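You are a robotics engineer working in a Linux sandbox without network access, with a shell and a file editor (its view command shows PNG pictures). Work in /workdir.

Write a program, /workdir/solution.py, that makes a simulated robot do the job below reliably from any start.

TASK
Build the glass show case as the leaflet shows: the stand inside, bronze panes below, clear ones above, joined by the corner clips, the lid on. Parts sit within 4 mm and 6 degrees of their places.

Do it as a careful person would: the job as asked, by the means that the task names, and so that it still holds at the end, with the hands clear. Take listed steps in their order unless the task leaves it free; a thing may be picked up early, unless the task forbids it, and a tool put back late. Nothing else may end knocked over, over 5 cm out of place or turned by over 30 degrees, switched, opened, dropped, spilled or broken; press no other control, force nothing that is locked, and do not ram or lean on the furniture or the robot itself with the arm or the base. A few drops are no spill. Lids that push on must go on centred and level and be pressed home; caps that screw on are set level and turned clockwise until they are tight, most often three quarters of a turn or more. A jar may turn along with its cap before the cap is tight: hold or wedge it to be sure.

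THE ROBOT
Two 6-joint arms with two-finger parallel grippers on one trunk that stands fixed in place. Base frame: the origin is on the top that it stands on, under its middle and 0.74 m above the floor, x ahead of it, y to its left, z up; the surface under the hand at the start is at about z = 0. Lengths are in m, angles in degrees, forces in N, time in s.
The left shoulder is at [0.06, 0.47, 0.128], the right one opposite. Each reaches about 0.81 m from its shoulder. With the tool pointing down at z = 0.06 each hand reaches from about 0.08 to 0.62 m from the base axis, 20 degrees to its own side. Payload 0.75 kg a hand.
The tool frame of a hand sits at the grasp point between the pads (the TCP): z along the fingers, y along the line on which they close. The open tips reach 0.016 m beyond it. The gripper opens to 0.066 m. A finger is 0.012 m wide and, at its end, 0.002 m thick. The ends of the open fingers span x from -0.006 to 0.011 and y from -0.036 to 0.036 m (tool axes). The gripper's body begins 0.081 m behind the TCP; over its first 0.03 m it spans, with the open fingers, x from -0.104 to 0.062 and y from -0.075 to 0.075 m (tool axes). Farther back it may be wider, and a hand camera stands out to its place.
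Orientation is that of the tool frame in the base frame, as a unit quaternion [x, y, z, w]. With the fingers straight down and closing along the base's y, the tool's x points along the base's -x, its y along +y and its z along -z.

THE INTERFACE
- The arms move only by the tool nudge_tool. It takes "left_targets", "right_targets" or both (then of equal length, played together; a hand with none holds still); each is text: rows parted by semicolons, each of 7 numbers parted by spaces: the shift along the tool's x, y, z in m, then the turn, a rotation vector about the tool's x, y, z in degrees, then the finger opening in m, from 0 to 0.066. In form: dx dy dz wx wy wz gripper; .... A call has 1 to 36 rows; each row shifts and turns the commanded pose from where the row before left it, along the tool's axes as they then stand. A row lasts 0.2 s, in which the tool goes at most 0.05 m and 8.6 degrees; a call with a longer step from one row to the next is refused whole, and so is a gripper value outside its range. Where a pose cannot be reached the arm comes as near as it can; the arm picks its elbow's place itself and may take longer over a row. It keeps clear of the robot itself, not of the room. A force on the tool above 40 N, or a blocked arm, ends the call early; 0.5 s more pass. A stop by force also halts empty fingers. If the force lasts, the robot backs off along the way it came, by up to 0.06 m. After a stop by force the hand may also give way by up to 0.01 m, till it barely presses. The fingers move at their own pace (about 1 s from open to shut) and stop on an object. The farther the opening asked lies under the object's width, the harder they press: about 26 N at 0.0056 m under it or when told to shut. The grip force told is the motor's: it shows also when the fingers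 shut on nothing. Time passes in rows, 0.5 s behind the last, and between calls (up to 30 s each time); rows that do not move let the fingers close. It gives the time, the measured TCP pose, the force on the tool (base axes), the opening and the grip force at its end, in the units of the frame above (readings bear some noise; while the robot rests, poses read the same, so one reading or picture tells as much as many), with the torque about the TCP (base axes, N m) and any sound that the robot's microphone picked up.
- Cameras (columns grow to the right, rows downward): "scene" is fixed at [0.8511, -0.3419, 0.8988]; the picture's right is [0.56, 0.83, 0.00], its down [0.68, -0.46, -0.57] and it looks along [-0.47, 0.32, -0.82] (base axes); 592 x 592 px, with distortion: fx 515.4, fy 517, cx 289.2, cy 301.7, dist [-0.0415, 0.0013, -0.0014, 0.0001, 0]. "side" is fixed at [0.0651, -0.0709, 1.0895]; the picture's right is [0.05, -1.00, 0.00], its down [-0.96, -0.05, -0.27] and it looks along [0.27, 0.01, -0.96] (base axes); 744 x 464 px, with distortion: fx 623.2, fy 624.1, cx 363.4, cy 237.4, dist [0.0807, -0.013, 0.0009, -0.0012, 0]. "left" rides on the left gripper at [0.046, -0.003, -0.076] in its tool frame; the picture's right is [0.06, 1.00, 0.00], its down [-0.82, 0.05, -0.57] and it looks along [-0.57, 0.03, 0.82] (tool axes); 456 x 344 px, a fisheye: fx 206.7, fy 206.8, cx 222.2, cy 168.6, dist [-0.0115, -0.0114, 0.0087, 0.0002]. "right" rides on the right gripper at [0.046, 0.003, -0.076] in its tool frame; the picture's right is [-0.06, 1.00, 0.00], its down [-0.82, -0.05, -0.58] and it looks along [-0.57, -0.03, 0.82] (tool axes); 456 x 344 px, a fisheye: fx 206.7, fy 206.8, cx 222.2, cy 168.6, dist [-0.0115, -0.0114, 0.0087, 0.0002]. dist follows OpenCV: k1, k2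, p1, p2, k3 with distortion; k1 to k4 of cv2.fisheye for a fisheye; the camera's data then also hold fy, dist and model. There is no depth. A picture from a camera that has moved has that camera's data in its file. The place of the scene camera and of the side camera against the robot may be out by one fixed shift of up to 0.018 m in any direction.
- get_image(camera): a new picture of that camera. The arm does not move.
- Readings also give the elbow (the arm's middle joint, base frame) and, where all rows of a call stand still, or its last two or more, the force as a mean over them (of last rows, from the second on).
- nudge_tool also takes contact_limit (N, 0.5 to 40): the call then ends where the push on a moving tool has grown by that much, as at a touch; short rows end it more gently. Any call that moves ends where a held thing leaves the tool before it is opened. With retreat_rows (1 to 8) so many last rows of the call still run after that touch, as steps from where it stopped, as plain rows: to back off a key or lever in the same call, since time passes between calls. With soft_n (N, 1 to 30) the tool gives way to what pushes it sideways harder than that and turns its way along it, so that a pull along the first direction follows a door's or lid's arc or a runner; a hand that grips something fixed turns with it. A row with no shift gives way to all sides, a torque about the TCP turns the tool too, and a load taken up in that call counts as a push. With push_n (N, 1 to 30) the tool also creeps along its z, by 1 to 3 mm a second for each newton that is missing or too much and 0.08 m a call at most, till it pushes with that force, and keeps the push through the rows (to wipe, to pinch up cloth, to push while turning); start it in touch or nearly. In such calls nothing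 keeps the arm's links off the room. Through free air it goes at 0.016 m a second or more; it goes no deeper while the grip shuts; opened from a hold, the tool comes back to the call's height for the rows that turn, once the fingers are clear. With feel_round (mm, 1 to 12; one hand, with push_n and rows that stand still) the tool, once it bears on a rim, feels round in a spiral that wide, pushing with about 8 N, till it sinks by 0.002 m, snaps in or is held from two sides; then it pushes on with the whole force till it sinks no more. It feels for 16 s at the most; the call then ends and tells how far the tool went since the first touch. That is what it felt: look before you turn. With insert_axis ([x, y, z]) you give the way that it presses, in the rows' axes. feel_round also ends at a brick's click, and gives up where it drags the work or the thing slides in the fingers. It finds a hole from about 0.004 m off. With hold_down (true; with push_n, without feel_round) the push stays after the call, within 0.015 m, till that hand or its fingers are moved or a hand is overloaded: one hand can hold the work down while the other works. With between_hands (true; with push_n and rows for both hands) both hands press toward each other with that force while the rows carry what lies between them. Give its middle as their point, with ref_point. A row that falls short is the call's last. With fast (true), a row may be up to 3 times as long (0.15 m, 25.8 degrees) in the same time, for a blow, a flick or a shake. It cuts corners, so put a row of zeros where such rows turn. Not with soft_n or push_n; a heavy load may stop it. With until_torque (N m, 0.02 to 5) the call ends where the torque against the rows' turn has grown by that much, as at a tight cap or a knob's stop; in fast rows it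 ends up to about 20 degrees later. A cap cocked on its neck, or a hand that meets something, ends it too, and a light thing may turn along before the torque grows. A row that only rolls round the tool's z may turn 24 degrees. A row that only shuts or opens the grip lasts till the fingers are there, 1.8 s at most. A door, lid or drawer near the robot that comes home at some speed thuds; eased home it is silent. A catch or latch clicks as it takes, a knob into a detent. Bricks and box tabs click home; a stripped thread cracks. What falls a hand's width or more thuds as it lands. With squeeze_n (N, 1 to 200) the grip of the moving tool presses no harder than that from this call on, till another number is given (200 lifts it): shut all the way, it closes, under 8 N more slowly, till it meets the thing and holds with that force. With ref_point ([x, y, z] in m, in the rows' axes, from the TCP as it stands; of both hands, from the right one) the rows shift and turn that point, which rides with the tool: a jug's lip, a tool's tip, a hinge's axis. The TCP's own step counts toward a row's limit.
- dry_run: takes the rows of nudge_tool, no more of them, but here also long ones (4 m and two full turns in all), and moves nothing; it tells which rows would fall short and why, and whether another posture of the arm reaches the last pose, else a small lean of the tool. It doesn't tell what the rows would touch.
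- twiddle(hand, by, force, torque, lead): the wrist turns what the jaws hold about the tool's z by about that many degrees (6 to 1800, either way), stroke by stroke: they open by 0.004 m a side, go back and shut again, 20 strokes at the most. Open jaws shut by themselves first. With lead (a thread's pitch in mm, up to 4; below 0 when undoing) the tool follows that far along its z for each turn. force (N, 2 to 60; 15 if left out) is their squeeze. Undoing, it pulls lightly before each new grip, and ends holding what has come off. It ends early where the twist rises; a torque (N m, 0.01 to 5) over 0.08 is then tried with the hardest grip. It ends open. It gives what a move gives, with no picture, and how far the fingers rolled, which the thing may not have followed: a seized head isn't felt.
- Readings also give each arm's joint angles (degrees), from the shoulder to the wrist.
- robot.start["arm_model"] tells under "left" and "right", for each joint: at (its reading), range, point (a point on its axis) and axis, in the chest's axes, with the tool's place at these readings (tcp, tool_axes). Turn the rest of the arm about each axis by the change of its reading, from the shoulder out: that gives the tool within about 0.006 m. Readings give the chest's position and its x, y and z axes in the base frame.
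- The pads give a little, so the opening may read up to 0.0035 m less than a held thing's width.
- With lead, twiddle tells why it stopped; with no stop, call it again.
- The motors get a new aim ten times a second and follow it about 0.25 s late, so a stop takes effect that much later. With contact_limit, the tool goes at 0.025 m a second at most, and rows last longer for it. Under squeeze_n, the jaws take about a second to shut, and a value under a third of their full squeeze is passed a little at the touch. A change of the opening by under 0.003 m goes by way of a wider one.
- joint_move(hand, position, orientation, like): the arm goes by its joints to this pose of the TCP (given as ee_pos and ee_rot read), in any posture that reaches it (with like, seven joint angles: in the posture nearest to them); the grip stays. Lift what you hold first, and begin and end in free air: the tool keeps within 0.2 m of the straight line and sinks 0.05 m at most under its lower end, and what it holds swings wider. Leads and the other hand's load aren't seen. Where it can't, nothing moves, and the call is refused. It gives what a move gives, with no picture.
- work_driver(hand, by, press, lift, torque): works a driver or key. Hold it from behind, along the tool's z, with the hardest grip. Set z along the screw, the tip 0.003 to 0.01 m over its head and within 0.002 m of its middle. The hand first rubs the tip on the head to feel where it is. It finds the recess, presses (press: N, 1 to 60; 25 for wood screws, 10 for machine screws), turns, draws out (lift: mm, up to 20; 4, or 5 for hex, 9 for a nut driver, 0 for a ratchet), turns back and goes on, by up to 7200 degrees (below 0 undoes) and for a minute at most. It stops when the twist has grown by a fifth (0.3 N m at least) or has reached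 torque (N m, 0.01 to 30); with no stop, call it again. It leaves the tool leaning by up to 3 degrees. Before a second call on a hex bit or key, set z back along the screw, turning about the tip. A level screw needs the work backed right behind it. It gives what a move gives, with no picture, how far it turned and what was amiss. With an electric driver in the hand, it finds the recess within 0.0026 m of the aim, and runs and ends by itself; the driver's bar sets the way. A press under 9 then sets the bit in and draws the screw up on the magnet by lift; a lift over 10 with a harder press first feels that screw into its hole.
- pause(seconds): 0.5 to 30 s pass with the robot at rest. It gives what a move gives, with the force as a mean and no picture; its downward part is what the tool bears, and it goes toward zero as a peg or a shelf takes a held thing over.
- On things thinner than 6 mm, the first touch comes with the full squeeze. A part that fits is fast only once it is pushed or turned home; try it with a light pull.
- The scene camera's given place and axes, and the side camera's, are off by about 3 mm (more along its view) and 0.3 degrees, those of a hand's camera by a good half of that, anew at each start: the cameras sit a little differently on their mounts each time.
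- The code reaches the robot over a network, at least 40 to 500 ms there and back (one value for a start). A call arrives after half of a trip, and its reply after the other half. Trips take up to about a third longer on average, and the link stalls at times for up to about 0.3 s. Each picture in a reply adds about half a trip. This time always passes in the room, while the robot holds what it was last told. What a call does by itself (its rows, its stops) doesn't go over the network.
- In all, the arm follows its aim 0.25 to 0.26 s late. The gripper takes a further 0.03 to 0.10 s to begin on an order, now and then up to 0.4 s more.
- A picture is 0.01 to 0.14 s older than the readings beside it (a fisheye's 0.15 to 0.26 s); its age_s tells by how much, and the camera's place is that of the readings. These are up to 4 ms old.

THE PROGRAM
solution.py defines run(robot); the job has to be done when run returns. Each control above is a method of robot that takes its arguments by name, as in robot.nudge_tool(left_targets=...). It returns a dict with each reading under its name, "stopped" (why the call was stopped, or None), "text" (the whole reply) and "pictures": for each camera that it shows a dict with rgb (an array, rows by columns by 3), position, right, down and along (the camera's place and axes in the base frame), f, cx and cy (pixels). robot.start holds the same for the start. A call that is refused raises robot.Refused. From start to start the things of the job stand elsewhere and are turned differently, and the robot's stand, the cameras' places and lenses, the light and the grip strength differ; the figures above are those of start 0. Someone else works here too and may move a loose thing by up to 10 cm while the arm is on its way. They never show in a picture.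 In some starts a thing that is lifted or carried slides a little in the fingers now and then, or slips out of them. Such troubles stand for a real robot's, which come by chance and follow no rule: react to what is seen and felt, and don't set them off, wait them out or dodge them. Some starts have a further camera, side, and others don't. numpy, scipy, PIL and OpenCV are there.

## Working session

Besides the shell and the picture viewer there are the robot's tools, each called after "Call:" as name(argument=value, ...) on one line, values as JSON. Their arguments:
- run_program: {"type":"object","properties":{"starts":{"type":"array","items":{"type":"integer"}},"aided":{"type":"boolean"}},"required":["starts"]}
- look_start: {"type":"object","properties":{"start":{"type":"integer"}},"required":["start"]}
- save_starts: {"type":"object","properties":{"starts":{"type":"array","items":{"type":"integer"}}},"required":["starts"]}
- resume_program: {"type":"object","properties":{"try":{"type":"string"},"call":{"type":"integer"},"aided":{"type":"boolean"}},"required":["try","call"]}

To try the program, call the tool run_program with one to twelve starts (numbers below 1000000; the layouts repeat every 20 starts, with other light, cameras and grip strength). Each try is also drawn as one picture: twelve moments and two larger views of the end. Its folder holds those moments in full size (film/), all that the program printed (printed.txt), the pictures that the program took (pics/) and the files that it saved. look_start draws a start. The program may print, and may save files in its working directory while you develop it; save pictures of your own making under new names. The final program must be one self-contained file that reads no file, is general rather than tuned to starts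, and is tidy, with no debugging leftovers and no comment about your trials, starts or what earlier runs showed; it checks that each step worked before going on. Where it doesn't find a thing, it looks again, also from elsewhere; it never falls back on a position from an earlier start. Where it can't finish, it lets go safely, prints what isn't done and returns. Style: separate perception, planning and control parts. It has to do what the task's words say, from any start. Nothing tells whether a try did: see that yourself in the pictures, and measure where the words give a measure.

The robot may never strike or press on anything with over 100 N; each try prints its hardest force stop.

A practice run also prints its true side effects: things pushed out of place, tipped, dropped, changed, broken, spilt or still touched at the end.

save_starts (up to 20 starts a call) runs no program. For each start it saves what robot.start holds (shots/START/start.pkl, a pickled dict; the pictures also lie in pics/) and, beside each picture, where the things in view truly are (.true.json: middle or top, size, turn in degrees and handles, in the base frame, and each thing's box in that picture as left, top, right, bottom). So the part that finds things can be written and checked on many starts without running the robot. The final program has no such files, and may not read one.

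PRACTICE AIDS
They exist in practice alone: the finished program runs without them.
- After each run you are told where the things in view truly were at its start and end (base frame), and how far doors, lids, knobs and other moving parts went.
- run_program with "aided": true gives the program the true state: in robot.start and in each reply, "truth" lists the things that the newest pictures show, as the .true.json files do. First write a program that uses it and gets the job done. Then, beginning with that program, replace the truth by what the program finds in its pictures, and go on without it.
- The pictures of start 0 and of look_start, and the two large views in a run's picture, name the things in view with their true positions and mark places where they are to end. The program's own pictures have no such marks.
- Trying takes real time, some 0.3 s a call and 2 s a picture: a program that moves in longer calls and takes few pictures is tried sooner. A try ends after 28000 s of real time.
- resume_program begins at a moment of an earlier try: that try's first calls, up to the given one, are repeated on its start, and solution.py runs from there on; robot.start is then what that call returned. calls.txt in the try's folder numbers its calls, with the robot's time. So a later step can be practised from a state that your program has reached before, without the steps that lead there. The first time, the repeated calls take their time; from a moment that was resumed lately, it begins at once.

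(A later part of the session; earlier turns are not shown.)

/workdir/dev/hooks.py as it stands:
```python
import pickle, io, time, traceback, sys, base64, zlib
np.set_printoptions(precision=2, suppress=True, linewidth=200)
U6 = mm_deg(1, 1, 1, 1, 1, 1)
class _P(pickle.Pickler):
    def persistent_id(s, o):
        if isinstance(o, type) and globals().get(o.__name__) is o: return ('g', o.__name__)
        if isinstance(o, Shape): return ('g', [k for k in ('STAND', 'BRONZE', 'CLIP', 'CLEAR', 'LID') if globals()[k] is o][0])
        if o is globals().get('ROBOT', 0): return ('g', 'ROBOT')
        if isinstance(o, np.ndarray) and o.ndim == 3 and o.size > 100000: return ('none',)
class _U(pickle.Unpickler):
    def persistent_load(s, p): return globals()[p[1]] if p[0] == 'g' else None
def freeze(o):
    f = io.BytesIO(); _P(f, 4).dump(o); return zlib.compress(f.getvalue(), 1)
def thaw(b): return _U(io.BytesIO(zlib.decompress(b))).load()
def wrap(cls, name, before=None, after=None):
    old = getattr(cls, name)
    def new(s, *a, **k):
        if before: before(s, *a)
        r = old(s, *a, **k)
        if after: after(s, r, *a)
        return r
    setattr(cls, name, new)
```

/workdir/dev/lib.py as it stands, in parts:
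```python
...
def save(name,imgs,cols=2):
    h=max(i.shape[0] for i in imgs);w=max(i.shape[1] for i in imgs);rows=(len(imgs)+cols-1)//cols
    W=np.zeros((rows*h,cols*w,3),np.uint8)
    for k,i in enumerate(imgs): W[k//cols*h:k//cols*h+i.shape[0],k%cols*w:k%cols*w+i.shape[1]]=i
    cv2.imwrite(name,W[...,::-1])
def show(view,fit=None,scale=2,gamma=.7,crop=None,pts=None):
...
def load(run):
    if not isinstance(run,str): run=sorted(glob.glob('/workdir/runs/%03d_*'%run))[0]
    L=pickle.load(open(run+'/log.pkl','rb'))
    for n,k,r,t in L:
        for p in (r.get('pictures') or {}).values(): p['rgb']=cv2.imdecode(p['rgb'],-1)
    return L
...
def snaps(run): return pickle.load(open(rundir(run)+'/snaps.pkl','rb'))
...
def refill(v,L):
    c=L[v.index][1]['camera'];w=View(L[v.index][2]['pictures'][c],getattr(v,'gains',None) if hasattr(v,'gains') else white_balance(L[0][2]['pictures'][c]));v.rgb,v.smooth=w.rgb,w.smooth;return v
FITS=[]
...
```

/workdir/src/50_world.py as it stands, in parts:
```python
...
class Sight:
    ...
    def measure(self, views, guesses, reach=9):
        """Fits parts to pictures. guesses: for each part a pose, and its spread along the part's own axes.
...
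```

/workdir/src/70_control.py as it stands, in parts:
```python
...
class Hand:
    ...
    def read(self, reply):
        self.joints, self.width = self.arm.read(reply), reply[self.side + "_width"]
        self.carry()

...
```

```bash
cd /workdir; grep -v "moved" runs/017_start23/trace.txt | cut -c1-190 | sed -n '120,150p'; grep -n "moved" runs/017_start23/trace.txt | sed -n 8,26p; cat > dev/t.py <<'E'
exec(open('dev/lib.py').read())
L=load(17)
print([(i,n[:5],round(t,1)) for i,(n,k,r,t) in enumerate(L)][20:90])
last=None
for i,(n,k,r,t) in enumerate(L):
    for x in r.get('truth') or []:
        if x['name']=='bronze pane' and abs(x['centre'][0]-.304)<.01 and x['centre'][1]>.1:
            s=(x['centre'],x['yaw'])
            if s!=last: print(i,n,s)
            last=s
E
python3 dev/t.py
```

```text
97    hold -0.3 0.5 0.4 -0.6 0.4 0.3
97   survey keys 0.1 -0.4 29.4 | -0.0 -1.5 23.8 rot -0.8 2.9 -0.6 seat 0.0 0.0 0.0 0.0 0.0 0.0 w 4.5
99    lined 0.3 0.4 0.1 | 0.3 0.1 -0.0 rot 0.1 0.1 -0.1
100    stroked, above aim by 2.5 at -2.7 61.5 44.3
104    meas bronze pane sup 0.54 n 70 d 0.0 -0.1 -0.7 -0.1 -0.0 -0.4
104    hold -0.1 0.8 1.6 -0.1 0.4 0.5
104   survey keys -0.4 0.5 -0.7 | -0.5 0.1 -0.3 rot 0.1 -0.2 -0.2 seat 0.0 0.0 0.0 0.0 0.0 0.0 w 4.5
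104   ENTERED
104 true_up
104 let_go
108    meas bronze pane sup 0.49 n 66 d -0.0 -0.2 -0.0 -0.0 -0.0 0.2
108 CHECKED bronze pane -0.5 0.1 -0.6 0.1 -0.2 0.0
108 FETCH bronze pane left from 47.0 175.0 15.0 rest - lean 30 t 468
111    meas bronze pane sup 0.22 n 57 d 0.0 -0.1 -0.0 0.8 0.0 -0.1
111 TROUBLE the bronze pane is not where it was
111 recover
111 search
209 TROUBLE the right arm: out of reach
221 finish
221 recover
8:17    moved r 12 off 0.4 -0.4 0.5 0.2 -0.2 0.4 
9:19    moved r 19 off 0.7 0.5 0.3 -0.1 -0.0 -0.1 
10:21    moved r 11 off 0.9 -0.3 0.3 -0.0 -0.1 -0.1 
74:23    moved l 9 off -0.3 1.6 0.2 -0.1 0.1 -0.0 
77:25    moved l 6 off -1.6 0.3 -1.9 -0.1 0.2 -0.2 
78:26    moved l 1 off 0.2 -0.0 -1.0 0.0 0.1 -0.1 
79:28    moved l 5 off 0.1 -0.8 1.5 0.0 -0.3 -0.1 
84:30    moved l 21 off -0.8 -1.7 -3.4 0.5 0.2 -0.0 
85:31    moved l 3 off -1.6 -0.5 -3.0 0.6 0.3 -0.2 
86:33    moved r 35 off -1.0 -1.8 0.3 -0.2 -0.4 -0.1 
91:36    moved l 2 off -0.1 1.3 2.0 0.0 -0.0 0.0 
98:42    moved l 22 off -0.1 -0.2 2.2 -0.2 -0.1 0.1 contact
99:43    moved l 5 off -0.3 0.4 2.1 -0.2 0.1 -0.1 contact
106:47    moved l 5 off 0.4 -0.2 3.5 -0.3 -0.1 0.1 
110:50    moved l 20 off -0.6 0.6 0.1 -0.1 0.0 0.2 
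111:51    moved r 27 off -1.1 0.8 0.1 0.1 0.1 0.0 
113:53    moved r 7 off -0.1 0.6 2.1 0.3 0.1 0.0 
114:54    moved r 1 off 0.1 0.6 -0.6 0.1 0.2 0.1 
115:56    moved r 5 off 0.6 -0.2 -6.8 -0.7 0.2 -0.1 
[(20, 'get_i', 1.8), (21, 'nudge', 3.7), (22, 'get_i', 1.7), (23, 'nudge', 21.7), (24, 'get_i', 1.8), (25, 'nudge', 3.3), (26, 'nudge', 1.3), (27, 'nudge', 4.0), (28, 'nudge', 3.3), (29, 'get_i', 1.5), (30, 'nudge', 8.3), (31, 'nudge', 2.9), (32, 'nudge', 34.4), (33, 'nudge', 1.9), (34, 'get_i', 1.5), (35, 'get_i', 2.1), (36, 'nudge', 2.9), (37, 'nudge', 1.9), (38, 'nudge', 1.9), (39, 'get_i', 1.8), (40, 'get_i', 2.0), (41, 'nudge', 2.9), (42, 'nudge', 8.0), (43, 'nudge', 3.7), (44, 'get_i', 1.9), (45, 'get_i', 2.9), (46, 'nudge', 3.2), (47, 'nudge', 1.9), (48, 'get_i', 1.5), (49, 'get_i', 1.7), (50, 'nudge', 6.3), (51, 'nudge', 6.0), (52, 'get_i', 2.2), (53, 'nudge', 3.0), (54, 'nudge', 1.3), (55, 'nudge', 2.6), (56, 'nudge', 3.9), (57, 'nudge', 2.0), (58, 'get_i', 2.0), (59, 'nudge', 9.6), (60, 'nudge', 2.8), (61, 'nudge', 9.8), (62, 'get_i', 2.4), (63, 'get_i', 2.1), (64, 'nudge', 2.7), (65, 'nudge', 2.4), (66, 'nudge', 2.4), (67, 'nudge', 2.5), (68, 'nudge', 2.5), (69, 'get_i', 1.8), (70, 'get_i', 1.9), (71, 'nudge', 2.7), (72, 'nudge', 2.7), (73, 'nudge', 2.2), (74, 'nudge', 2.3), (75, 'nudge', 3.4), (76, 'nudge', 5.4), (77, 'nudge', 5.3), (78, 'get_i', 2.4), (79, 'get_i', 2.7), (80, 'nudge', 3.6), (81, 'nudge', 2.2), (82, 'get_i', 1.5), (83, 'get_i', 1.8), (84, 'nudge', 4.9), (85, 'get_i', 1.5), (86, 'nudge', 2.8), (87, 'nudge', 1.3), (88, 'nudge', 1.2), (89, 'nudge', 2.6)]
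0 start ([0.302, 0.125, 0.07], -90.0)
142 nudge_tool ([0.306, 0.125, 0.07], -90.0)
```

```bash
cd /workdir; cat dev/meas.py; python3 - <<'E'
exec(open('dev/lib.py').read())
ROBOT=None
L=load(17);S=snaps(17);ims=[]
for want in (111,85,52):
    s,views,guesses,*a=thaw([b for t,i,b in S if t=='measure' and i==want][0])
    for v in views: refill(v,L)
    r=s.measure(views,guesses,*a);print([(f.support,f.count) for f in r.values()],views[0].located)
    ims.append(show(views[0],FITS[-1],scale=2,crop=(80,0,380,344)))
save('v/a.png',ims,3)
E
```

```text
# usage: meas.py run [idx ...]  : redo measure calls; compare with truth; draw those listed
exec(open('dev/lib.py').read())
run=int(sys.argv[1]);want=[int(a) for a in sys.argv[2:] if a.isdigit()];L=load(run);ims=[]
TR={'stand':'display stand','clip':'corner clip','lid':'case lid'}
CEN={'stand':(0,0,.034),'clip':(.009,.009,0),'lid':(0,0,.0215)}
pl=[t for l in L for t in (l[2].get('truth') or []) if t['name']=='case plinth']
for tag,i,b in snaps(run):
    if tag!='measure' or (want and i not in want): continue
    ROBOT=Replay(L,i);S,views,guesses,*rest=thaw(b)
    for v in views: refill(v,L)
    r=S.measure(views,guesses,*rest);o=[]
    for p,f in r.items():
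        c=apply(f.pose,CEN.get(p.shape.name,(0,0,.0545)));s='%s %.2f/%d'%(p.shape.name,f.support,f.count)
        T=[t for v in views for t in (L[v.index][2].get('truth') or []) if t['name']==TR.get(p.shape.name,p.shape.name)]
        if T:
            t=min(T,key=lambda t:np.linalg.norm(np.array(t['centre'])-(*pl[0]['centre'][:2],0)-c))
            s+=' err %s tilt %.1f/%d'%(((c-t['centre']+(*pl[0]['centre'][:2],0))/MM).round(1),np.degrees(np.arccos(abs(f.pose[2,2]))),t['tilt'])
        o.append(s)
    print(i,' | '.join(o))
    if want:
        for v in views:
            if 'z' in sys.argv:
                u=v.project(list(r.values())[0].pose[None,:3,3])[0];u=np.clip(u,(75,57),(381,287));ims.append(show(v,FITS[-1],6,crop=(u[0]-75,u[1]-57,u[0]+75,u[1]+57)))
            else: ims.append(show(v,FITS[-1],2))
if ims: save('v/a.png',ims,2)
[(np.float64(0.219392316570011), np.float64(57.5))] True
[(np.float64(0.7345866441080888), np.float64(41.0))] True
[(np.float64(0.8240963905742668), np.float64(39.0))] True
```

View /workdir/v/a.png

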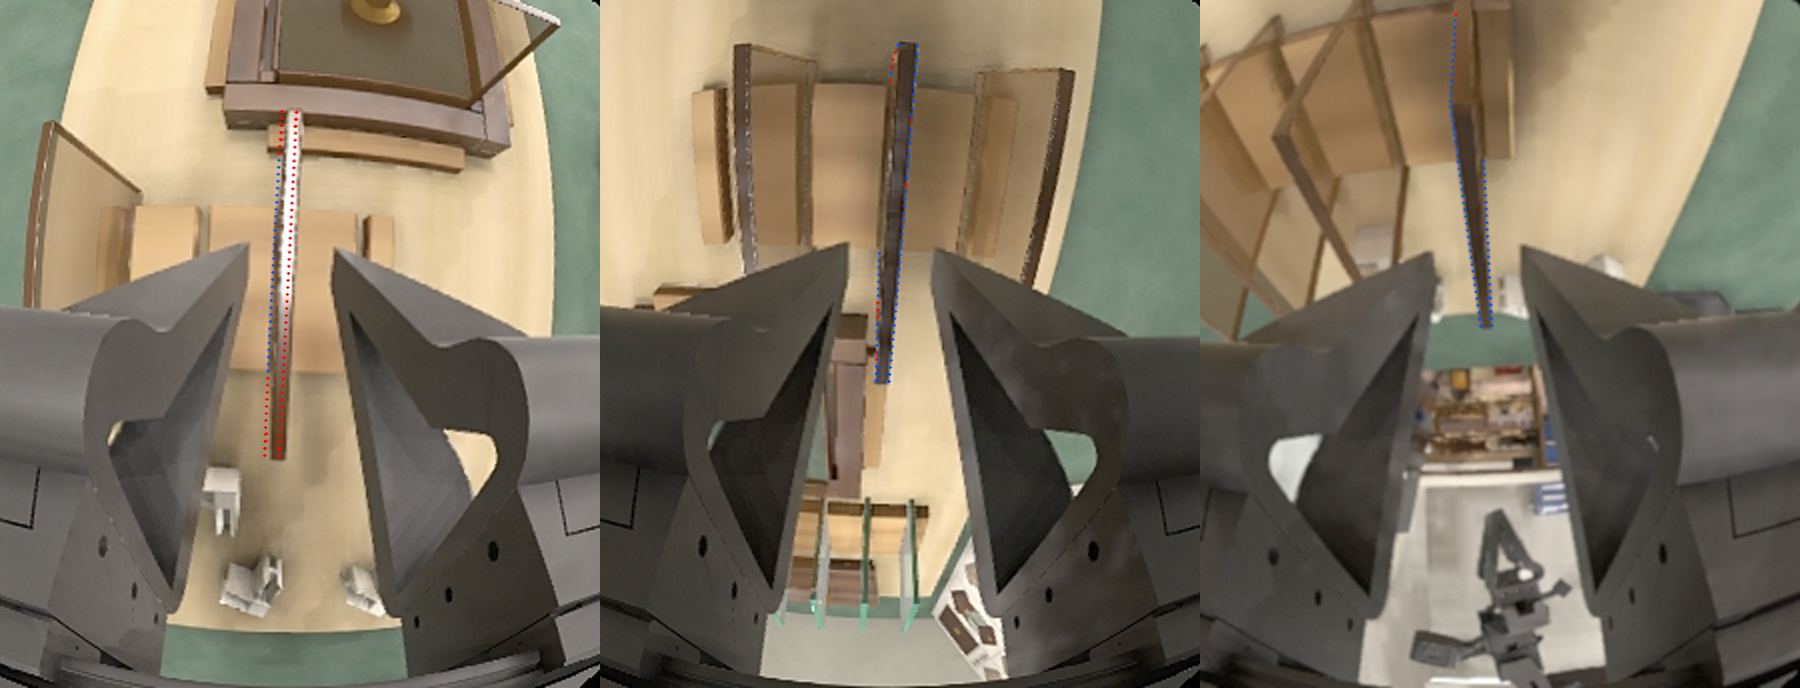

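```bash
cd /workdir; ls; wc -l src/*.py; ls dev; cat dev/mk.sh
```

```text
dev
pics
runs
shots
solution.py
src
start0
v
   169 src/10_geometry.py
   158 src/20_robot.py
   279 src/30_tracker.py
   265 src/40_shapes.py
   233 src/50_world.py
   190 src/55_search.py
   122 src/60_planning.py
   209 src/65_choices.py
   239 src/70_control.py
   328 src/80_job.py
  2192 total
V.pkl
base.py
cal.pkl
cal2.pkl
clipP.pkl
det.py
e1.py
e2.py
e3.py
e4.py
ed.py
hooks.py
ikfit.py
kin.py
lagfit.py
lib.py
lib_old.py
logger.py
meas.py
mk.sh
mkres.py
plan.py
remeas.py
res.py
servo.py
src_old
src_v1
src_v2
src_v3
t.py
t10.py
t11.py
t12.py
t13.py
t14.py
t2.py
t3.py
t4.py
t5.py
t6.py
t7.py
t8.py
t9.py
truth.py
truthparts.py
vis0.py
w106.bin
w128.bin
w149.bin
w192.bin
w20.bin
w213.bin
w237.bin
w259.bin
w41.bin
w62.bin
w84.bin
x1.py
x2.py
x3.py
x4.py
x5.py
x6.py
#!/bin/bash
# usage: mk.sh extra1.py extra2.py ...
cd /workdir; cat src/*.py dev/hooks.py "$@" dev/logger.py > solution.py; python3 -c "
import ast;ast.parse(open('solution.py').read())"
```

```bash
cd /workdir; cat src/00*.py src/10*.py src/20*.py src/30*.py 2>/dev/null
```

```text
"""Builds the glass show case: stand, bronze panes, corner clips, clear panes, lid.

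All planning is done in the case frame: its origin lies on the table under the plinth's middle,
its x runs along the racks, its y toward the bronze rack, its z up.
"""
import collections
import contextlib
import functools
import itertools

import cv2
import numpy as np
from scipy.ndimage import maximum_filter1d
from scipy.optimize import linear_sum_assignment, linprog
from scipy.sparse.csgraph import dijkstra
from scipy.spatial import ConvexHull
from scipy.spatial.transform import Rotation

# ======================================================================================
# Geometry
# ======================================================================================

MM = 1e-3
DEG = np.pi / 180
EX, EY, EZ = np.eye(3)


def rot(axis, angle):
    """Rotation matrix about a unit axis."""
    x, y, z = axis
    cross = np.array([[0, -z, y], [z, 0, -x], [-y, x, 0]], float)
    return np.eye(3) + np.sin(angle) * cross + (1 - np.cos(angle)) * cross @ cross


def frame(rotation=None, position=None):
    pose = np.eye(4)
    if rotation is not None:
        pose[:3, :3] = rotation
    if position is not None:
        pose[:3, 3] = position
    return pose


def shift(x, y, z):
    return frame(None, (x, y, z))


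def turn(axis, angle):
    return frame(rot(axis, angle))


def inverse(pose):
    return frame(pose[:3, :3].T, -pose[:3, :3].T @ pose[:3, 3])


def motion(step):
    """Pose from a shift and a rotation vector."""
    angle = np.sqrt(step[3:] @ step[3:])
    return frame(rot(step[3:] / angle, angle) if angle > 1e-12 else None, step[:3])


def motion_of(pose):
    return np.r_[pose[:3, 3], Rotation.from_matrix(pose[:3, :3]).as_rotvec()]


def apply(pose, points):
    return np.asarray(points) @ pose[:3, :3].T + pose[:3, 3]


def nudged(pose, step):
    """The pose shifted and turned about its own origin, along the outer frame's axes."""
    return frame(motion(step)[:3, :3] @ pose[:3, :3], pose[:3, 3] + step[:3])


def offset(pose, goal):
    """The step by which nudged() takes a pose to a goal."""
    return np.r_[goal[:3, 3] - pose[:3, 3], Rotation.from_matrix(goal[:3, :3] @ pose[:3, :3].T).as_rotvec()]


def raised(pose, height):
    return shift(0, 0, height) @ pose


def about(point, pose):
    """The same turn, made about a point."""
    return shift(*point) @ pose @ shift(*-np.asarray(point))


def swing(points):
    """For each point, the matrix that gives its travel from a small shift and turn about the origin."""
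    turning = np.cross(np.eye(3), np.asarray(points)[:, None]).transpose(0, 2, 1)
    return np.concatenate([np.broadcast_to(np.eye(3), turning.shape), turning], 2)


def mm_deg(*values):
    """Three lengths and three angles, in metres and radians."""
    return np.array(values) * np.repeat([MM, DEG], 3)


def unit(vectors):
    vectors = np.asarray(vectors, float)
    return vectors / (np.linalg.norm(vectors, axis=-1, keepdims=True) + 1e-12)


def corners(*spans):
    return np.array(list(itertools.product(*spans)), float)


def ring(radius, height, count=12):
    angles = np.arange(count) * 2 * np.pi / count
    return np.c_[radius * np.cos(angles), radius * np.sin(angles), np.full(count, height)]


class Body:
    """A union of convex pieces, each kept as its corner points and its bounding planes."""

    def __init__(self, points, planes, counts):
        self.points, self.planes, self.counts = points, planes, counts
        self.first_points, self.first_planes = (np.cumsum(counts, 0) - counts).T

    def at(self, pose):
        normals = self.planes[:, :3] @ pose[:3, :3].T
        levels = self.planes[:, 3:] - normals @ pose[:3, 3:]
        return Body(apply(pose, self.points), np.concatenate([normals, levels], 1), self.counts)

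    def gaps(self, other):
        """Lower bounds of the distances between the pieces of two bodies; below zero where they overlap."""
        return np.maximum(self.beyond_faces(other), other.beyond_faces(self).T)

    def beyond_faces(self, other):
        nearest = np.minimum.reduceat(self.planes[:, :3] @ other.points.T, other.first_points, axis=1)
        return np.maximum.reduceat(nearest + self.planes[:, 3:], self.first_planes, axis=0)

    def hides(self, eye, points, grown=0.0):
        """Which lines of sight from the eye pass through the body before they reach their points."""
        start = self.planes[:, :3] @ eye + self.planes[:, 3] - grown
        rate = (points - eye) @ self.planes[:, :3].T + 1e-13
        hit = -start / rate
        enter = np.maximum.reduceat(np.where(rate < 0, hit, 0), self.first_planes, axis=1)
        leave = np.minimum.reduceat(np.where(rate > 0, hit, 1), self.first_planes, axis=1)
        return (np.maximum(enter, 0) < np.minimum(leave, 1)).any(1)


def union(bodies):
    return Body(*(np.concatenate([getattr(body, name) for body in bodies]) for name in ("points", "planes", "counts")))


def hull(points_mm):
    points = np.asarray(points_mm, float) * MM
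    planes = np.unique(ConvexHull(points).equations.round(7), axis=0)
    return Body(points, planes, np.array([[len(points), len(planes)]]))


def box(xs, ys, zs):
    return hull(corners(xs, ys, zs))


def block(xs, ys, zs):
    """A box with further planes that touch its upper edges, so that the gaps to slanting things are told more exactly."""
    plain = box(xs, ys, zs)
    normals = np.array([rot(EZ, k * np.pi / 2) @ rot(EY, -slant * DEG) @ EX for k in range(4) for slant in (10, 22, 35, 50, 68)])
    planes = np.r_[plain.planes, np.c_[normals, -(normals @ plain.points.T).max(1)]]
    return Body(plain.points, planes, np.array([[8, len(planes)]]))


def cylinder(radius, low, high, count=12):
    return hull(np.r_[ring(radius, low, count), ring(radius, high, count)])


# ======================================================================================
# The robot: kinematics, outline and calibration
# ======================================================================================

SIDES = ("left", "right")
WIDE_OPEN = 0.066
PAD = np.array([2.7, 0, 11]) * MM


class Arm:
    """One arm's kinematics in the base frame, as its motors read them."""

    AXES = (EZ, EY, EY, EZ, EY, EZ)
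    LEVERS = np.array([(0, 0, 0), (0, 0, 0), (0.05955, 0, 0.3), (0, 0, 0.3), (0, 0, 0), (0, 0, 0)])
    HAND = 0.1998
    LOW = np.radians([-175, -104, 13, -175, -105, -175])
    HIGH = np.radians([175, 70, 178, 175, 126, 175])
    MASSES = ((1, 0.8, (0.042, 0, 0.21)), (2, 0.75, (0, 0, 0.165)), (5, 0.9, (-0.008, 0, 0.09)))

    def __init__(self, side, start):
        self.side = side
        self.shoulder = np.round(start["chest position"], 3) + start["arm_model"][side]["point"][1]
        self.signs = np.array([-1, 1, 1, -1, 1, -1]) if side == "left" else np.ones(6)

    def links(self, joints):
        """The frames behind the six joints, and the tool's."""
        poses = [frame(None, self.shoulder)]
        for axis, angle, lever in zip(self.AXES, joints, self.LEVERS):
            poses.append(poses[-1] @ frame(rot(axis, angle), lever))
        return np.array(poses[1:] + [poses[-1] @ shift(0, 0, self.HAND)])

    def tool(self, joints):
        return self.links(joints)[-1]

    def axes(self, links):
        return np.einsum("nij,nj->ni", links[:6, :3, :3], self.AXES)

    def jacobian(self, joints):
        links = self.links(joints)
        axes = self.axes(links)
        return np.r_[np.cross(axes, links[6, :3, 3] - links[:6, :3, 3]).T, axes.T]

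    def weight(self, joints):
        """The torque of the arm's own weight on each joint."""
        links = self.links(joints)
        axes, torque = self.axes(links), np.zeros(6)
        for link, mass, centre in self.MASSES:
            lever = (apply(links[link], centre) - links[:6, :3, 3]) * (np.arange(6) <= link)[:, None]
            torque += 9.81 * mass * (axes[:, 1] * lever[:, 0] - axes[:, 0] * lever[:, 1])
        return torque

    def solve(self, pose):
        """The joints (elbow up, wrist bent forward) for a tool pose, or None if it is out of reach."""
        wrist = pose[:3, 3] - pose[:3, 2] * self.HAND - self.shoulder
        upper, fore = np.linalg.norm(self.LEVERS[2:4], axis=1)
        kink = np.arctan2(self.LEVERS[2, 0], self.LEVERS[2, 2])
        cosine = (wrist @ wrist - upper ** 2 - fore ** 2) / (2 * upper * fore)
        if abs(cosine) >= 1:
            return None
        bend = np.arccos(cosine)
        waist = np.arctan2(wrist[1], wrist[0])
        lean = np.arctan2(np.hypot(*wrist[:2]), wrist[2]) - np.arctan2(fore * np.sin(bend), upper + fore * cosine)
        rest = (rot(EZ, waist) @ rot(EY, lean + bend)).T @ pose[:3, :3]
        joints = np.array([waist, lean - kink, bend + kink, np.arctan2(rest[1, 2], rest[0, 2]),
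                           np.arccos(np.clip(rest[2, 2], -1, 1)), np.arctan2(rest[2, 1], -rest[2, 0])])
        return joints if (joints > self.LOW).all() and (joints < self.HIGH).all() else None

    def read(self, reply):
        """The joints that agree best with both the read angles and the read tool pose."""
        joints = np.radians(np.delete(reply[self.side + "_joint angles"], 2)) * self.signs
        pose = frame(Rotation.from_quat(reply[self.side + "_ee_rot"]).as_matrix(), reply[self.side + "_ee_pos"])
        trust = 1 / np.repeat([0.08 * MM, 0.06 * DEG], 3)
        rows = np.r_[self.jacobian(joints) * trust[:, None], np.eye(6) / (0.04 * DEG)]
        misses = np.r_[offset(self.tool(joints), pose) * trust, np.zeros(6)]
        return joints + np.linalg.lstsq(rows, misses, rcond=None)[0]


FINGER = union([
    hull([(x, y, 16.5) for x in (-2, 8) for y in (0, 2.3)] + [(x, y, -47) for x in (-24.5, 21) for y in (5, 29)]),
    hull([(x, y, z) for x, z in ((24, -43), (31, -47), (31, -57), (24, -81), (-30, -81), (-25, -47)) for y in (3, 31)])])
RAIL = box((-36, 30), (-75, 75), (-135, -79))
FRONT = union([RAIL, box((-106, -30), (-30, 30), (-150, -77)), box((30, 64), (-20, 20), (-110, -62))])
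PALM = union([FRONT, box((-40, 40), (-40, 40), (-225, -135))])
TRUNK = cylinder(40, 0, 900, 8)
TURRET = cylinder(85, -128, 35, 8)
FEET = union([cylinder(68, 0, 70)] + [piece.at(shift(0, side * 0.47, 0)) for side in (1, -1) for piece in (
    cylinder(122, 0, 20).at(shift(0.03, 0, 0)), box((-170, 130), (-75, 75), (0, 165)))])
LIMBS = ((1, box((-35, 75), (-45, 45), (0, 330))), (2, box((-30, 30), (-42, 42), (0, 205))),
         (3, box((-24, 24), (-40, 40), (-95, 0))))


@functools.lru_cache(maxsize=None)
def fingers(width_mm):
    """Each finger's blade and root, in the tool frame."""
    return union([FINGER.at(np.diag([1.0, side, 1, 1]) @ shift(0, width_mm * MM / 2, 0)) for side in (1, -1)])


def outline(links, width):
    """The moving body of an arm."""
    hand = union([fingers(round(width / MM)), PALM]).at(links[6])
    return union([hand] + [limb.at(links[index]) for index, limb in LIMBS])


class Calibration:
    """Where an arm truly is, in the case frame, when its motors read given angles.

    The unknowns are the pose of its foot, each joint's offset and give under weight, and its camera's seat.
    """

    SPREAD = np.r_[12 * MM, 12 * MM, 5 * MM, np.array([0.5, 0.5, 0.8]) * DEG, np.full(6, 2 * DEG),
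                   np.array([0.01, 0.3, 0.3, 2, 2, 2]) * DEG, np.full(3, 1.7 * MM), np.full(3, 0.17 * DEG)]
    SEATS = {"left": motion(np.array([46.47, -2.71, -76.25, -489.7, -461.4, 1458.9]) * MM),
             "right": motion(np.array([46.45, 2.79, -76.64, -468.8, -497.9, 1574.3]) * MM)}

    def __init__(self, arm, base):
        self.arm, self.rough_base = arm, base
        self.x, self.covariance = np.zeros(len(self.SPREAD)), np.eye(len(self.SPREAD))

    def terms(self, x=None):
        return ((self.x if x is None else x) * self.SPREAD).reshape(4, 6)

    def base(self, x=None):
        return self.rough_base @ motion(self.terms(x)[0])

    def bend(self, joints, x=None):
        _, offsets, give, _ = self.terms(x)
        return offsets + give * self.arm.weight(joints)

    def links(self, joints, x=None):
        return self.base(x) @ self.arm.links(joints + self.bend(joints, x))

    def tool(self, joints, x=None):
        return self.links(joints, x)[-1]

    def seat(self, x=None):
        return self.SEATS[self.arm.side] @ motion(self.terms(x)[3])

    def camera(self, joints, x=None):
        return self.tool(joints, x) @ self.seat(x)

    def solve(self, tool):
        """The joint readings at which the tool truly has this pose, or None."""
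        true = self.arm.solve(inverse(self.base()) @ tool)
        return None if true is None else true - self.bend(true - self.terms()[1])

    def expect(self, predict, noise):
        """A pose predicted from the unknowns, its spread, and the gain that turns a fit of it into a lesson."""
        pose = predict(self.x)
        slopes = np.stack([motion_of(inverse(pose) @ predict(self.x + step)) / 0.01
                           for step in 0.01 * np.eye(len(self.x))], 1)
        spread = np.linalg.cholesky(slopes @ self.covariance @ slopes.T + np.diag(noise ** 2))
        return pose, spread, self.covariance @ slopes.T @ np.linalg.inv(spread).T

    def learn(self, gain, fit):
        self.x = self.x + gain @ fit.x
        self.covariance = self.covariance - gain @ (np.eye(6) - fit.covariance) @ gain.T


# ======================================================================================
# Perception: pictures, and fitting edge models to them
# ======================================================================================

WHITE, TAN, GREEN, BROWN, BRASS, AMBER, AQUA = np.array(
    [(0.08, 0.06), (0.44, 0.18), (0.01, 0.45), (0.45, -0.05), (1.1, 0.75), (0.9, 0.12), (-0.2, 0.8)])
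TINT_AXES = np.array([(1, -1.25), (0, 2.5), (-1, -1.25)], np.float32)


def tints(colours):
    """How warm and how green colours are, whatever the light and shade."""
    return np.log(colours + 10) @ TINT_AXES


def white_balance(picture):
    """The gains on red, green and blue that give a camera's tan board and green table their usual tints."""
    colours = cv2.blur(np.asarray(picture["rgb"])[..., :3].astype(np.float32), (3, 3))[::2, ::2].reshape(-1, 3)
    found, edges = tints(colours[colours.max(1) < 240]), np.arange(-0.255, 0.26, 0.01)
    tan, green = (cv2.GaussianBlur(np.histogram2d(*(found - tint).T, [edges, edges])[0], (0, 0), 2.5) for tint in (TAN, GREEN))
    casts = corners(edges[:-1] + 0.005, edges[:-1] + 0.005)
    scores = np.log(tan + 0.2).ravel() + np.log(green + 0.2).ravel() - ((casts / (0.2, 0.1)) ** 2).sum(1) / 2
    return np.exp(-casts[scores.argmax()] @ np.linalg.pinv(TINT_AXES)).astype(np.float32)


def cue(tint=WHITE, leaving=0.0, brighter=0.0, anyhow=0.0):
    """What marks an edge on the way outward: the colour leaves a tint, gets brighter, or changes anyhow."""
    return np.r_[tint, leaving, brighter, anyhow]


ANY, BRIGHTER = cue(anyhow=1), cue(brighter=1)


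class View:
    """One picture, with its lens, the camera's pose in the case frame and what blocks its sight."""

    def __init__(self, picture, gains=None):
        self.gains = white_balance(picture) if gains is None else gains
        self.rgb = (np.asarray(picture["rgb"])[..., :3] + np.float32(10)) * self.gains - 10
        self.smooth = cv2.GaussianBlur(self.rgb, (0, 0), 0.6)
        self.size = np.array(self.rgb.shape[1::-1])
        self.focal = np.array([picture["f"], picture.get("fy", picture["f"])], float)
        self.centre = np.array([picture["cx"], picture["cy"]], float)
        self.dist = np.r_[np.asarray(picture.get("dist", []), float), np.zeros(5)]
        self.fisheye = picture.get("model") == "fisheye"
        left, _, right = np.linalg.svd(np.array([picture["right"], picture["down"], picture["along"]], float).T)
        self.read_pose = frame(left @ right, picture["position"])
        self.pose, self.spread, self.located = self.read_pose, None, False
        self.hand = self.blockers = None

    def project(self, points, pose=None):
        pose = self.pose if pose is None else pose
        local = (points - pose[:3, 3]) @ pose[:3, :3]
        k = self.dist
        if self.fisheye:
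            radius = np.hypot(local[..., 0], local[..., 1]) + 1e-12
            angle = np.arctan2(radius, local[..., 2])
            a2 = np.minimum(angle ** 2, 1.5)
            bent = angle * (1 + a2 * (k[0] + a2 * (k[1] + a2 * (k[2] + a2 * k[3]))))
            flat = local[..., :2] * (bent / radius)[..., None]
        else:
            x, y = np.moveaxis(local[..., :2] / np.maximum(local[..., 2:], 1e-3), -1, 0)
            r2 = np.minimum(x * x + y * y, 1.5)
            gain = 1 + r2 * (k[0] + r2 * (k[1] + r2 * k[4]))
            flat = np.stack([x * gain + 2 * k[2] * x * y + k[3] * (r2 + 2 * x * x),
                             y * gain + 2 * k[3] * x * y + k[2] * (r2 + 2 * y * y)], -1)
        return flat * self.focal + self.centre

    def rays(self, pixels):
        """Unit lines of sight through pixels, in the case frame."""
        flat = (np.asarray(pixels, float) - self.centre) / self.focal
        bent = np.linalg.norm(flat, axis=-1) + 1e-12
        k, true = self.dist, bent
        for _ in range(5):
            a2 = np.minimum(true ** 2, 1.5)
            higher = k[2] + a2 * k[3] if self.fisheye else k[4]
            true = bent / (1 + a2 * (k[0] + a2 * (k[1] + a2 * higher)))
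        angle = true if self.fisheye else np.arctan(true)
        local = np.concatenate([flat * (np.sin(angle) / bent)[..., None], np.cos(angle)[..., None]], -1)
        return local @ self.pose[:3, :3].T

    def inside(self, pixels, margin=4):
        good = ((pixels >= margin) & (pixels <= self.size - 1 - margin)).all(-1)
        if self.fisheye:
            good &= np.linalg.norm(pixels - self.centre, axis=-1) < 0.49 * self.size[0] - margin
        return good

    def sees(self, points, hiders=None, pose=None):
        """Which points are in the picture and hidden neither by the robot nor by the hiders."""
        pose = self.pose if pose is None else pose
        good = self.inside(self.project(points, pose))
        if self.blockers is not None:
            good[good] = ~self.blockers.hides(np.zeros(3), apply(inverse(pose), points[good]), 1.2 * MM)
        if hiders is not None:
            good[good] = ~hiders.hides(pose[:3, 3], points[good], -0.35 * MM)
        return good

    def doubt(self, spread, distance):
        """By how many pixels things at that distance may be off, for a spread of the camera's pose."""
        return self.focal[0] * np.sqrt((spread[:3] ** 2).sum() / distance ** 2 + (spread[3:] ** 2).sum())

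    def eye(self, camera, pose, spacing=3.5):
        return Eye(apply(inverse(pose), camera[:3, 3]), spacing / self.focal[0])

    def information(self, camera, shape, pose, hiders):
        """How well a picture from that camera pose would fix a shape's pose, along the shape's own axes."""
        eye = self.eye(camera, pose, 7)
        marks = shape.marks(eye)
        marks = marks[self.sees(apply(pose, marks.points), hiders, camera)]
        sight = marks.points - eye.point
        across = unit(np.cross(marks.tangents, sight)) * self.focal[0] / np.linalg.norm(sight, axis=1, keepdims=True)
        rows = np.einsum("ni,nij->nj", across, swing(marks.points))
        return 0.4 * (rows.T * marks.weights) @ rows

    def colours(self, pixels, image=None):
        image = self.smooth if image is None else image
        flat = np.asarray(pixels, np.float32).reshape(-1, 2)
        count = len(flat)
        grid = np.zeros((count // 1000 + 1, 1000, 2), np.float32)
        grid.reshape(-1, 2)[:count] = flat
        values = cv2.remap(image, grid, None, cv2.INTER_LINEAR, borderMode=cv2.BORDER_REPLICATE)
        return values.reshape(-1, *image.shape[2:])[:count].reshape(*np.shape(pixels)[:-1], *image.shape[2:])


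class Marks:
    """Points on a shape's edges, each with the change of colour expected on crossing it outward."""

    def __init__(self, points, tangents, outward, contrast, weights):
        count = len(points)
        self.points, self.tangents, self.outward = (np.broadcast_to(v, (count, 3)) for v in (points, tangents, outward))
        self.contrast, self.weights = np.broadcast_to(contrast, (count, len(ANY))), np.broadcast_to(weights, count)

    def fields(self):
        return self.points, self.tangents, self.outward, self.contrast, self.weights

    def __getitem__(self, chosen):
        return Marks(*(field[chosen] for field in self.fields()))

    def __add__(self, other):
        return Marks(*map(np.concatenate, zip(self.fields(), other.fields())))


class Eye:
    """A camera's place in a shape's frame; it lays marks on edges, evenly spread as it sees them."""

    def __init__(self, point, spacing):
        self.point, self.spacing = point, spacing

    def lines(self, ends, outward=EZ, contrast=ANY, weights=1.0):
        ends = np.reshape(ends, (-1, 2, 3))
        sight = ends - self.point
        swept = np.arccos(np.clip(unit(sight).prod(1).sum(1), -1, 1))
        counts = np.rint(swept / self.spacing).astype(int)
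        line = np.repeat(np.arange(len(ends)), counts)
        angle = (np.arange(len(line)) - (np.cumsum(counts) - counts)[line] + 0.5) / counts[line] * swept[line]
        shares = np.linalg.norm(sight, axis=2)[line, ::-1] * np.sin(np.c_[swept[line] - angle, angle])
        marks = Marks(ends[:, 0], unit(ends[:, 1] - ends[:, 0]), outward, contrast, weights)[line]
        marks.points = np.einsum("ne,nei->ni", shares, ends[line]) / shares.sum(1, keepdims=True)
        return marks

    def circle(self, radius, height, contrast=ANY, weight=1.0):
        count = 2 * np.pi * radius / np.linalg.norm(self.point - height * EZ) / self.spacing
        points = ring(radius, height, int(np.clip(count, 8, 80)))
        outward = unit(points * (1, 1, 0))
        return Marks(points, np.cross(EZ, outward), outward, contrast, weight)

    def outline(self, marks, body):
        """Those of the marks that have the body on one side and the background on the other."""
        sight = marks.points - self.point
        across = unit(np.cross(marks.tangents, sight))
        one, other = (body.hides(self.point, self.point + 3 * (sight + side * 0.45 * MM * across)) for side in (1, -1))
        marks.outward = across * np.where(one, -1, 1)[:, None]
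        return marks[one != other]


class Probe:
    """The edges found in a picture across one shape's marks."""

    PEAKS = 4

    def __init__(self, view, camera, shape, pose, hiders, reach):
        self.view = view
        marks = shape.marks(view.eye(camera, pose))
        marks = marks[view.sees(apply(pose, marks.points), hiders, camera)]
        self.points, self.weights = marks.points, marks.weights
        self.pixels, along, out = (view.project(apply(pose, marks.points + 0.1 * MM * step), camera)
                                   for step in (0, marks.tangents, marks.outward))
        along = unit(along - self.pixels)
        normals = along[:, ::-1] * (1, -1)
        self.normals = normals * np.where(((out - self.pixels) * normals).sum(1) < 0, -1, 1)[:, None]
        self.offsets, self.strengths = self.find_edges(along, marks.contrast, reach)

    def find_edges(self, along, contrast, reach):
        steps = np.arange(-reach - 2, reach + 3)
        line = self.pixels[:, None] + steps[:, None] * self.normals[:, None]
        profile = sum(self.view.colours(line + side * along[:, None]) for side in (-1.3, 0, 1.3)) / 3
        strangeness = np.linalg.norm(tints(profile) - contrast[:, None, :2], axis=-1)
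        slope = (profile[:, 2:] - profile[:, :-2]) / 2
        light = np.exp(np.log((profile[:, 2:] + profile[:, :-2]) / 2 + 10).mean(-1))
        by_tint = (strangeness[:, 2:] - strangeness[:, :-2]) / 2 * light ** 2 / maximum_filter1d(light, 7)
        changes = np.stack([by_tint, slope.mean(-1), np.sqrt((slope ** 2).mean(-1))], -1)
        response = (changes * contrast[:, None, 2:]).sum(-1) * self.view.inside(line[:, 1:-1], 2)
        before, middle, after = response[:, :-2], response[:, 1:-1], response[:, 2:]
        level = np.where((middle > before) & (middle >= after) & (middle > 0), middle / (light[:, 1:-1] + 20), 0)
        places = steps[2:-2] + (before - after) / np.minimum(before - 2 * middle + after, -1e-6) / 2
        best = np.argsort(-level, axis=1)[:, :self.PEAKS + reach // 8]
        level = np.take_along_axis(level, best, 1)
        return np.clip(np.take_along_axis(places, best, 1), -99, 99), level ** 2 / (level ** 2 + 0.045 ** 2)

    def travel(self, camera, pose):
        """How far the marks move across their edges when camera and shape take these poses."""
        return ((self.view.project(apply(pose, self.points), camera) - self.pixels) * self.normals).sum(1)


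class Fit:
    """Finds the parameters x (a priori standard normal) for which shapes lie on the edges in pictures.

    layout(x) lists (view, camera pose, shape, shape's pose); hiders(x) is the body that may hide marks.
    """

    CLUTTER = 0.15
    TRUST = 0.3

    def __init__(self, layout, size, hiders, reaches=(8, 3), tries=1500, start=None):
        self.x = np.zeros(size) if start is None else np.array(start, float)
        for index, reach in enumerate(reaches):
            body = hiders(self.x)
            self.probes = [Probe(*item, body, reach) for item in layout(self.x)]
            self.offsets, self.strengths, self.weights = (
                np.concatenate([getattr(probe, name) for probe in self.probes])
                for name in ("offsets", "strengths", "weights"))
            self.slopes = np.stack([
                np.concatenate([probe.travel(camera, pose) for probe, (_, camera, _, pose)
                                in zip(self.probes, layout(self.x + step))]) / 0.01
                for step in 0.01 * np.eye(size)], 1)
            widths = [w for w in (8.0, 4.0, 2.5) if w < reach / 3] + [1.5, 1.1, 0.8, 0.7, 0.7]
            seeds = self.seeds(tries, reach, widths[0]) if index == 0 and tries else np.zeros((1, size))
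            step = self.climb(seeds, widths)
            self.misses = self.offsets - (self.slopes @ step)[:, None]
            self.x = self.x + step
        self.covariance = np.linalg.inv(self.information + np.eye(size))

    def seeds(self, tries, reach, width):
        """The most promising of many steps drawn from the prior."""
        grid = np.arange(-reach - 4, reach + 5)
        table = (self.strengths[..., None] * np.exp(-0.5 * ((self.offsets[..., None] - grid) / width) ** 2)).sum(1)
        table = (self.weights[:, None] * np.log(self.CLUTTER + np.minimum(table, 1))).astype(np.float32)
        random = np.random.default_rng(0)
        steps = random.normal(size=(tries, len(self.x))) * random.uniform(0.3, 1.4, (tries, 1))
        steps[0] = 0
        some = slice(None, None, len(table) // 400 + 1)
        cells = np.clip(np.rint(steps @ self.slopes[some].T).astype(int) - grid[0], 0, len(grid) - 1)
        scores = table[some][np.arange(cells.shape[1]), cells].sum(1)
        return steps[np.r_[0, np.argsort(-scores)[:11]]]

    def climb(self, steps, widths):
        """Improves each step while narrowing what counts as a hit; gives the best one."""
        for width in np.repeat(widths, 2):
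            misses = self.offsets - (steps @ self.slopes.T)[..., None]
            hits = self.strengths * np.exp(-0.5 * (misses / width) ** 2)
            total = hits.sum(-1)
            scores = self.TRUST * np.log(self.CLUTTER + np.minimum(total, 1)) @ self.weights
            scores -= 0.5 * ((self.x + steps) ** 2).sum(1)
            share = self.TRUST * self.weights / (self.CLUTTER + total) / width ** 2
            information = (self.slopes.T * (share * total)[:, None]) @ self.slopes
            pull = (share * (hits * misses).sum(-1)) @ self.slopes - self.x - steps
            steps = steps + np.linalg.solve(information + np.eye(len(self.x)), pull[..., None])[..., 0]
        best = scores.argmax()
        self.information, self.score = information[best], scores[best]
        return steps[best]

    def support(self, chosen=None):
        """The share of the chosen probes' marks that lie on an edge, and the number of these marks."""
        ends = np.cumsum([len(probe.points) for probe in self.probes])
        owner = np.searchsorted(ends, np.arange(ends[-1]), side="right")
        taken = self.weights * (1 if chosen is None else np.isin(owner, chosen))
        hit = (self.strengths * np.exp(-0.5 * (self.misses / 0.9) ** 2)).max(1, initial=0)
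        return (taken @ hit) / (taken.sum() + 1e-9), taken.sum()
```

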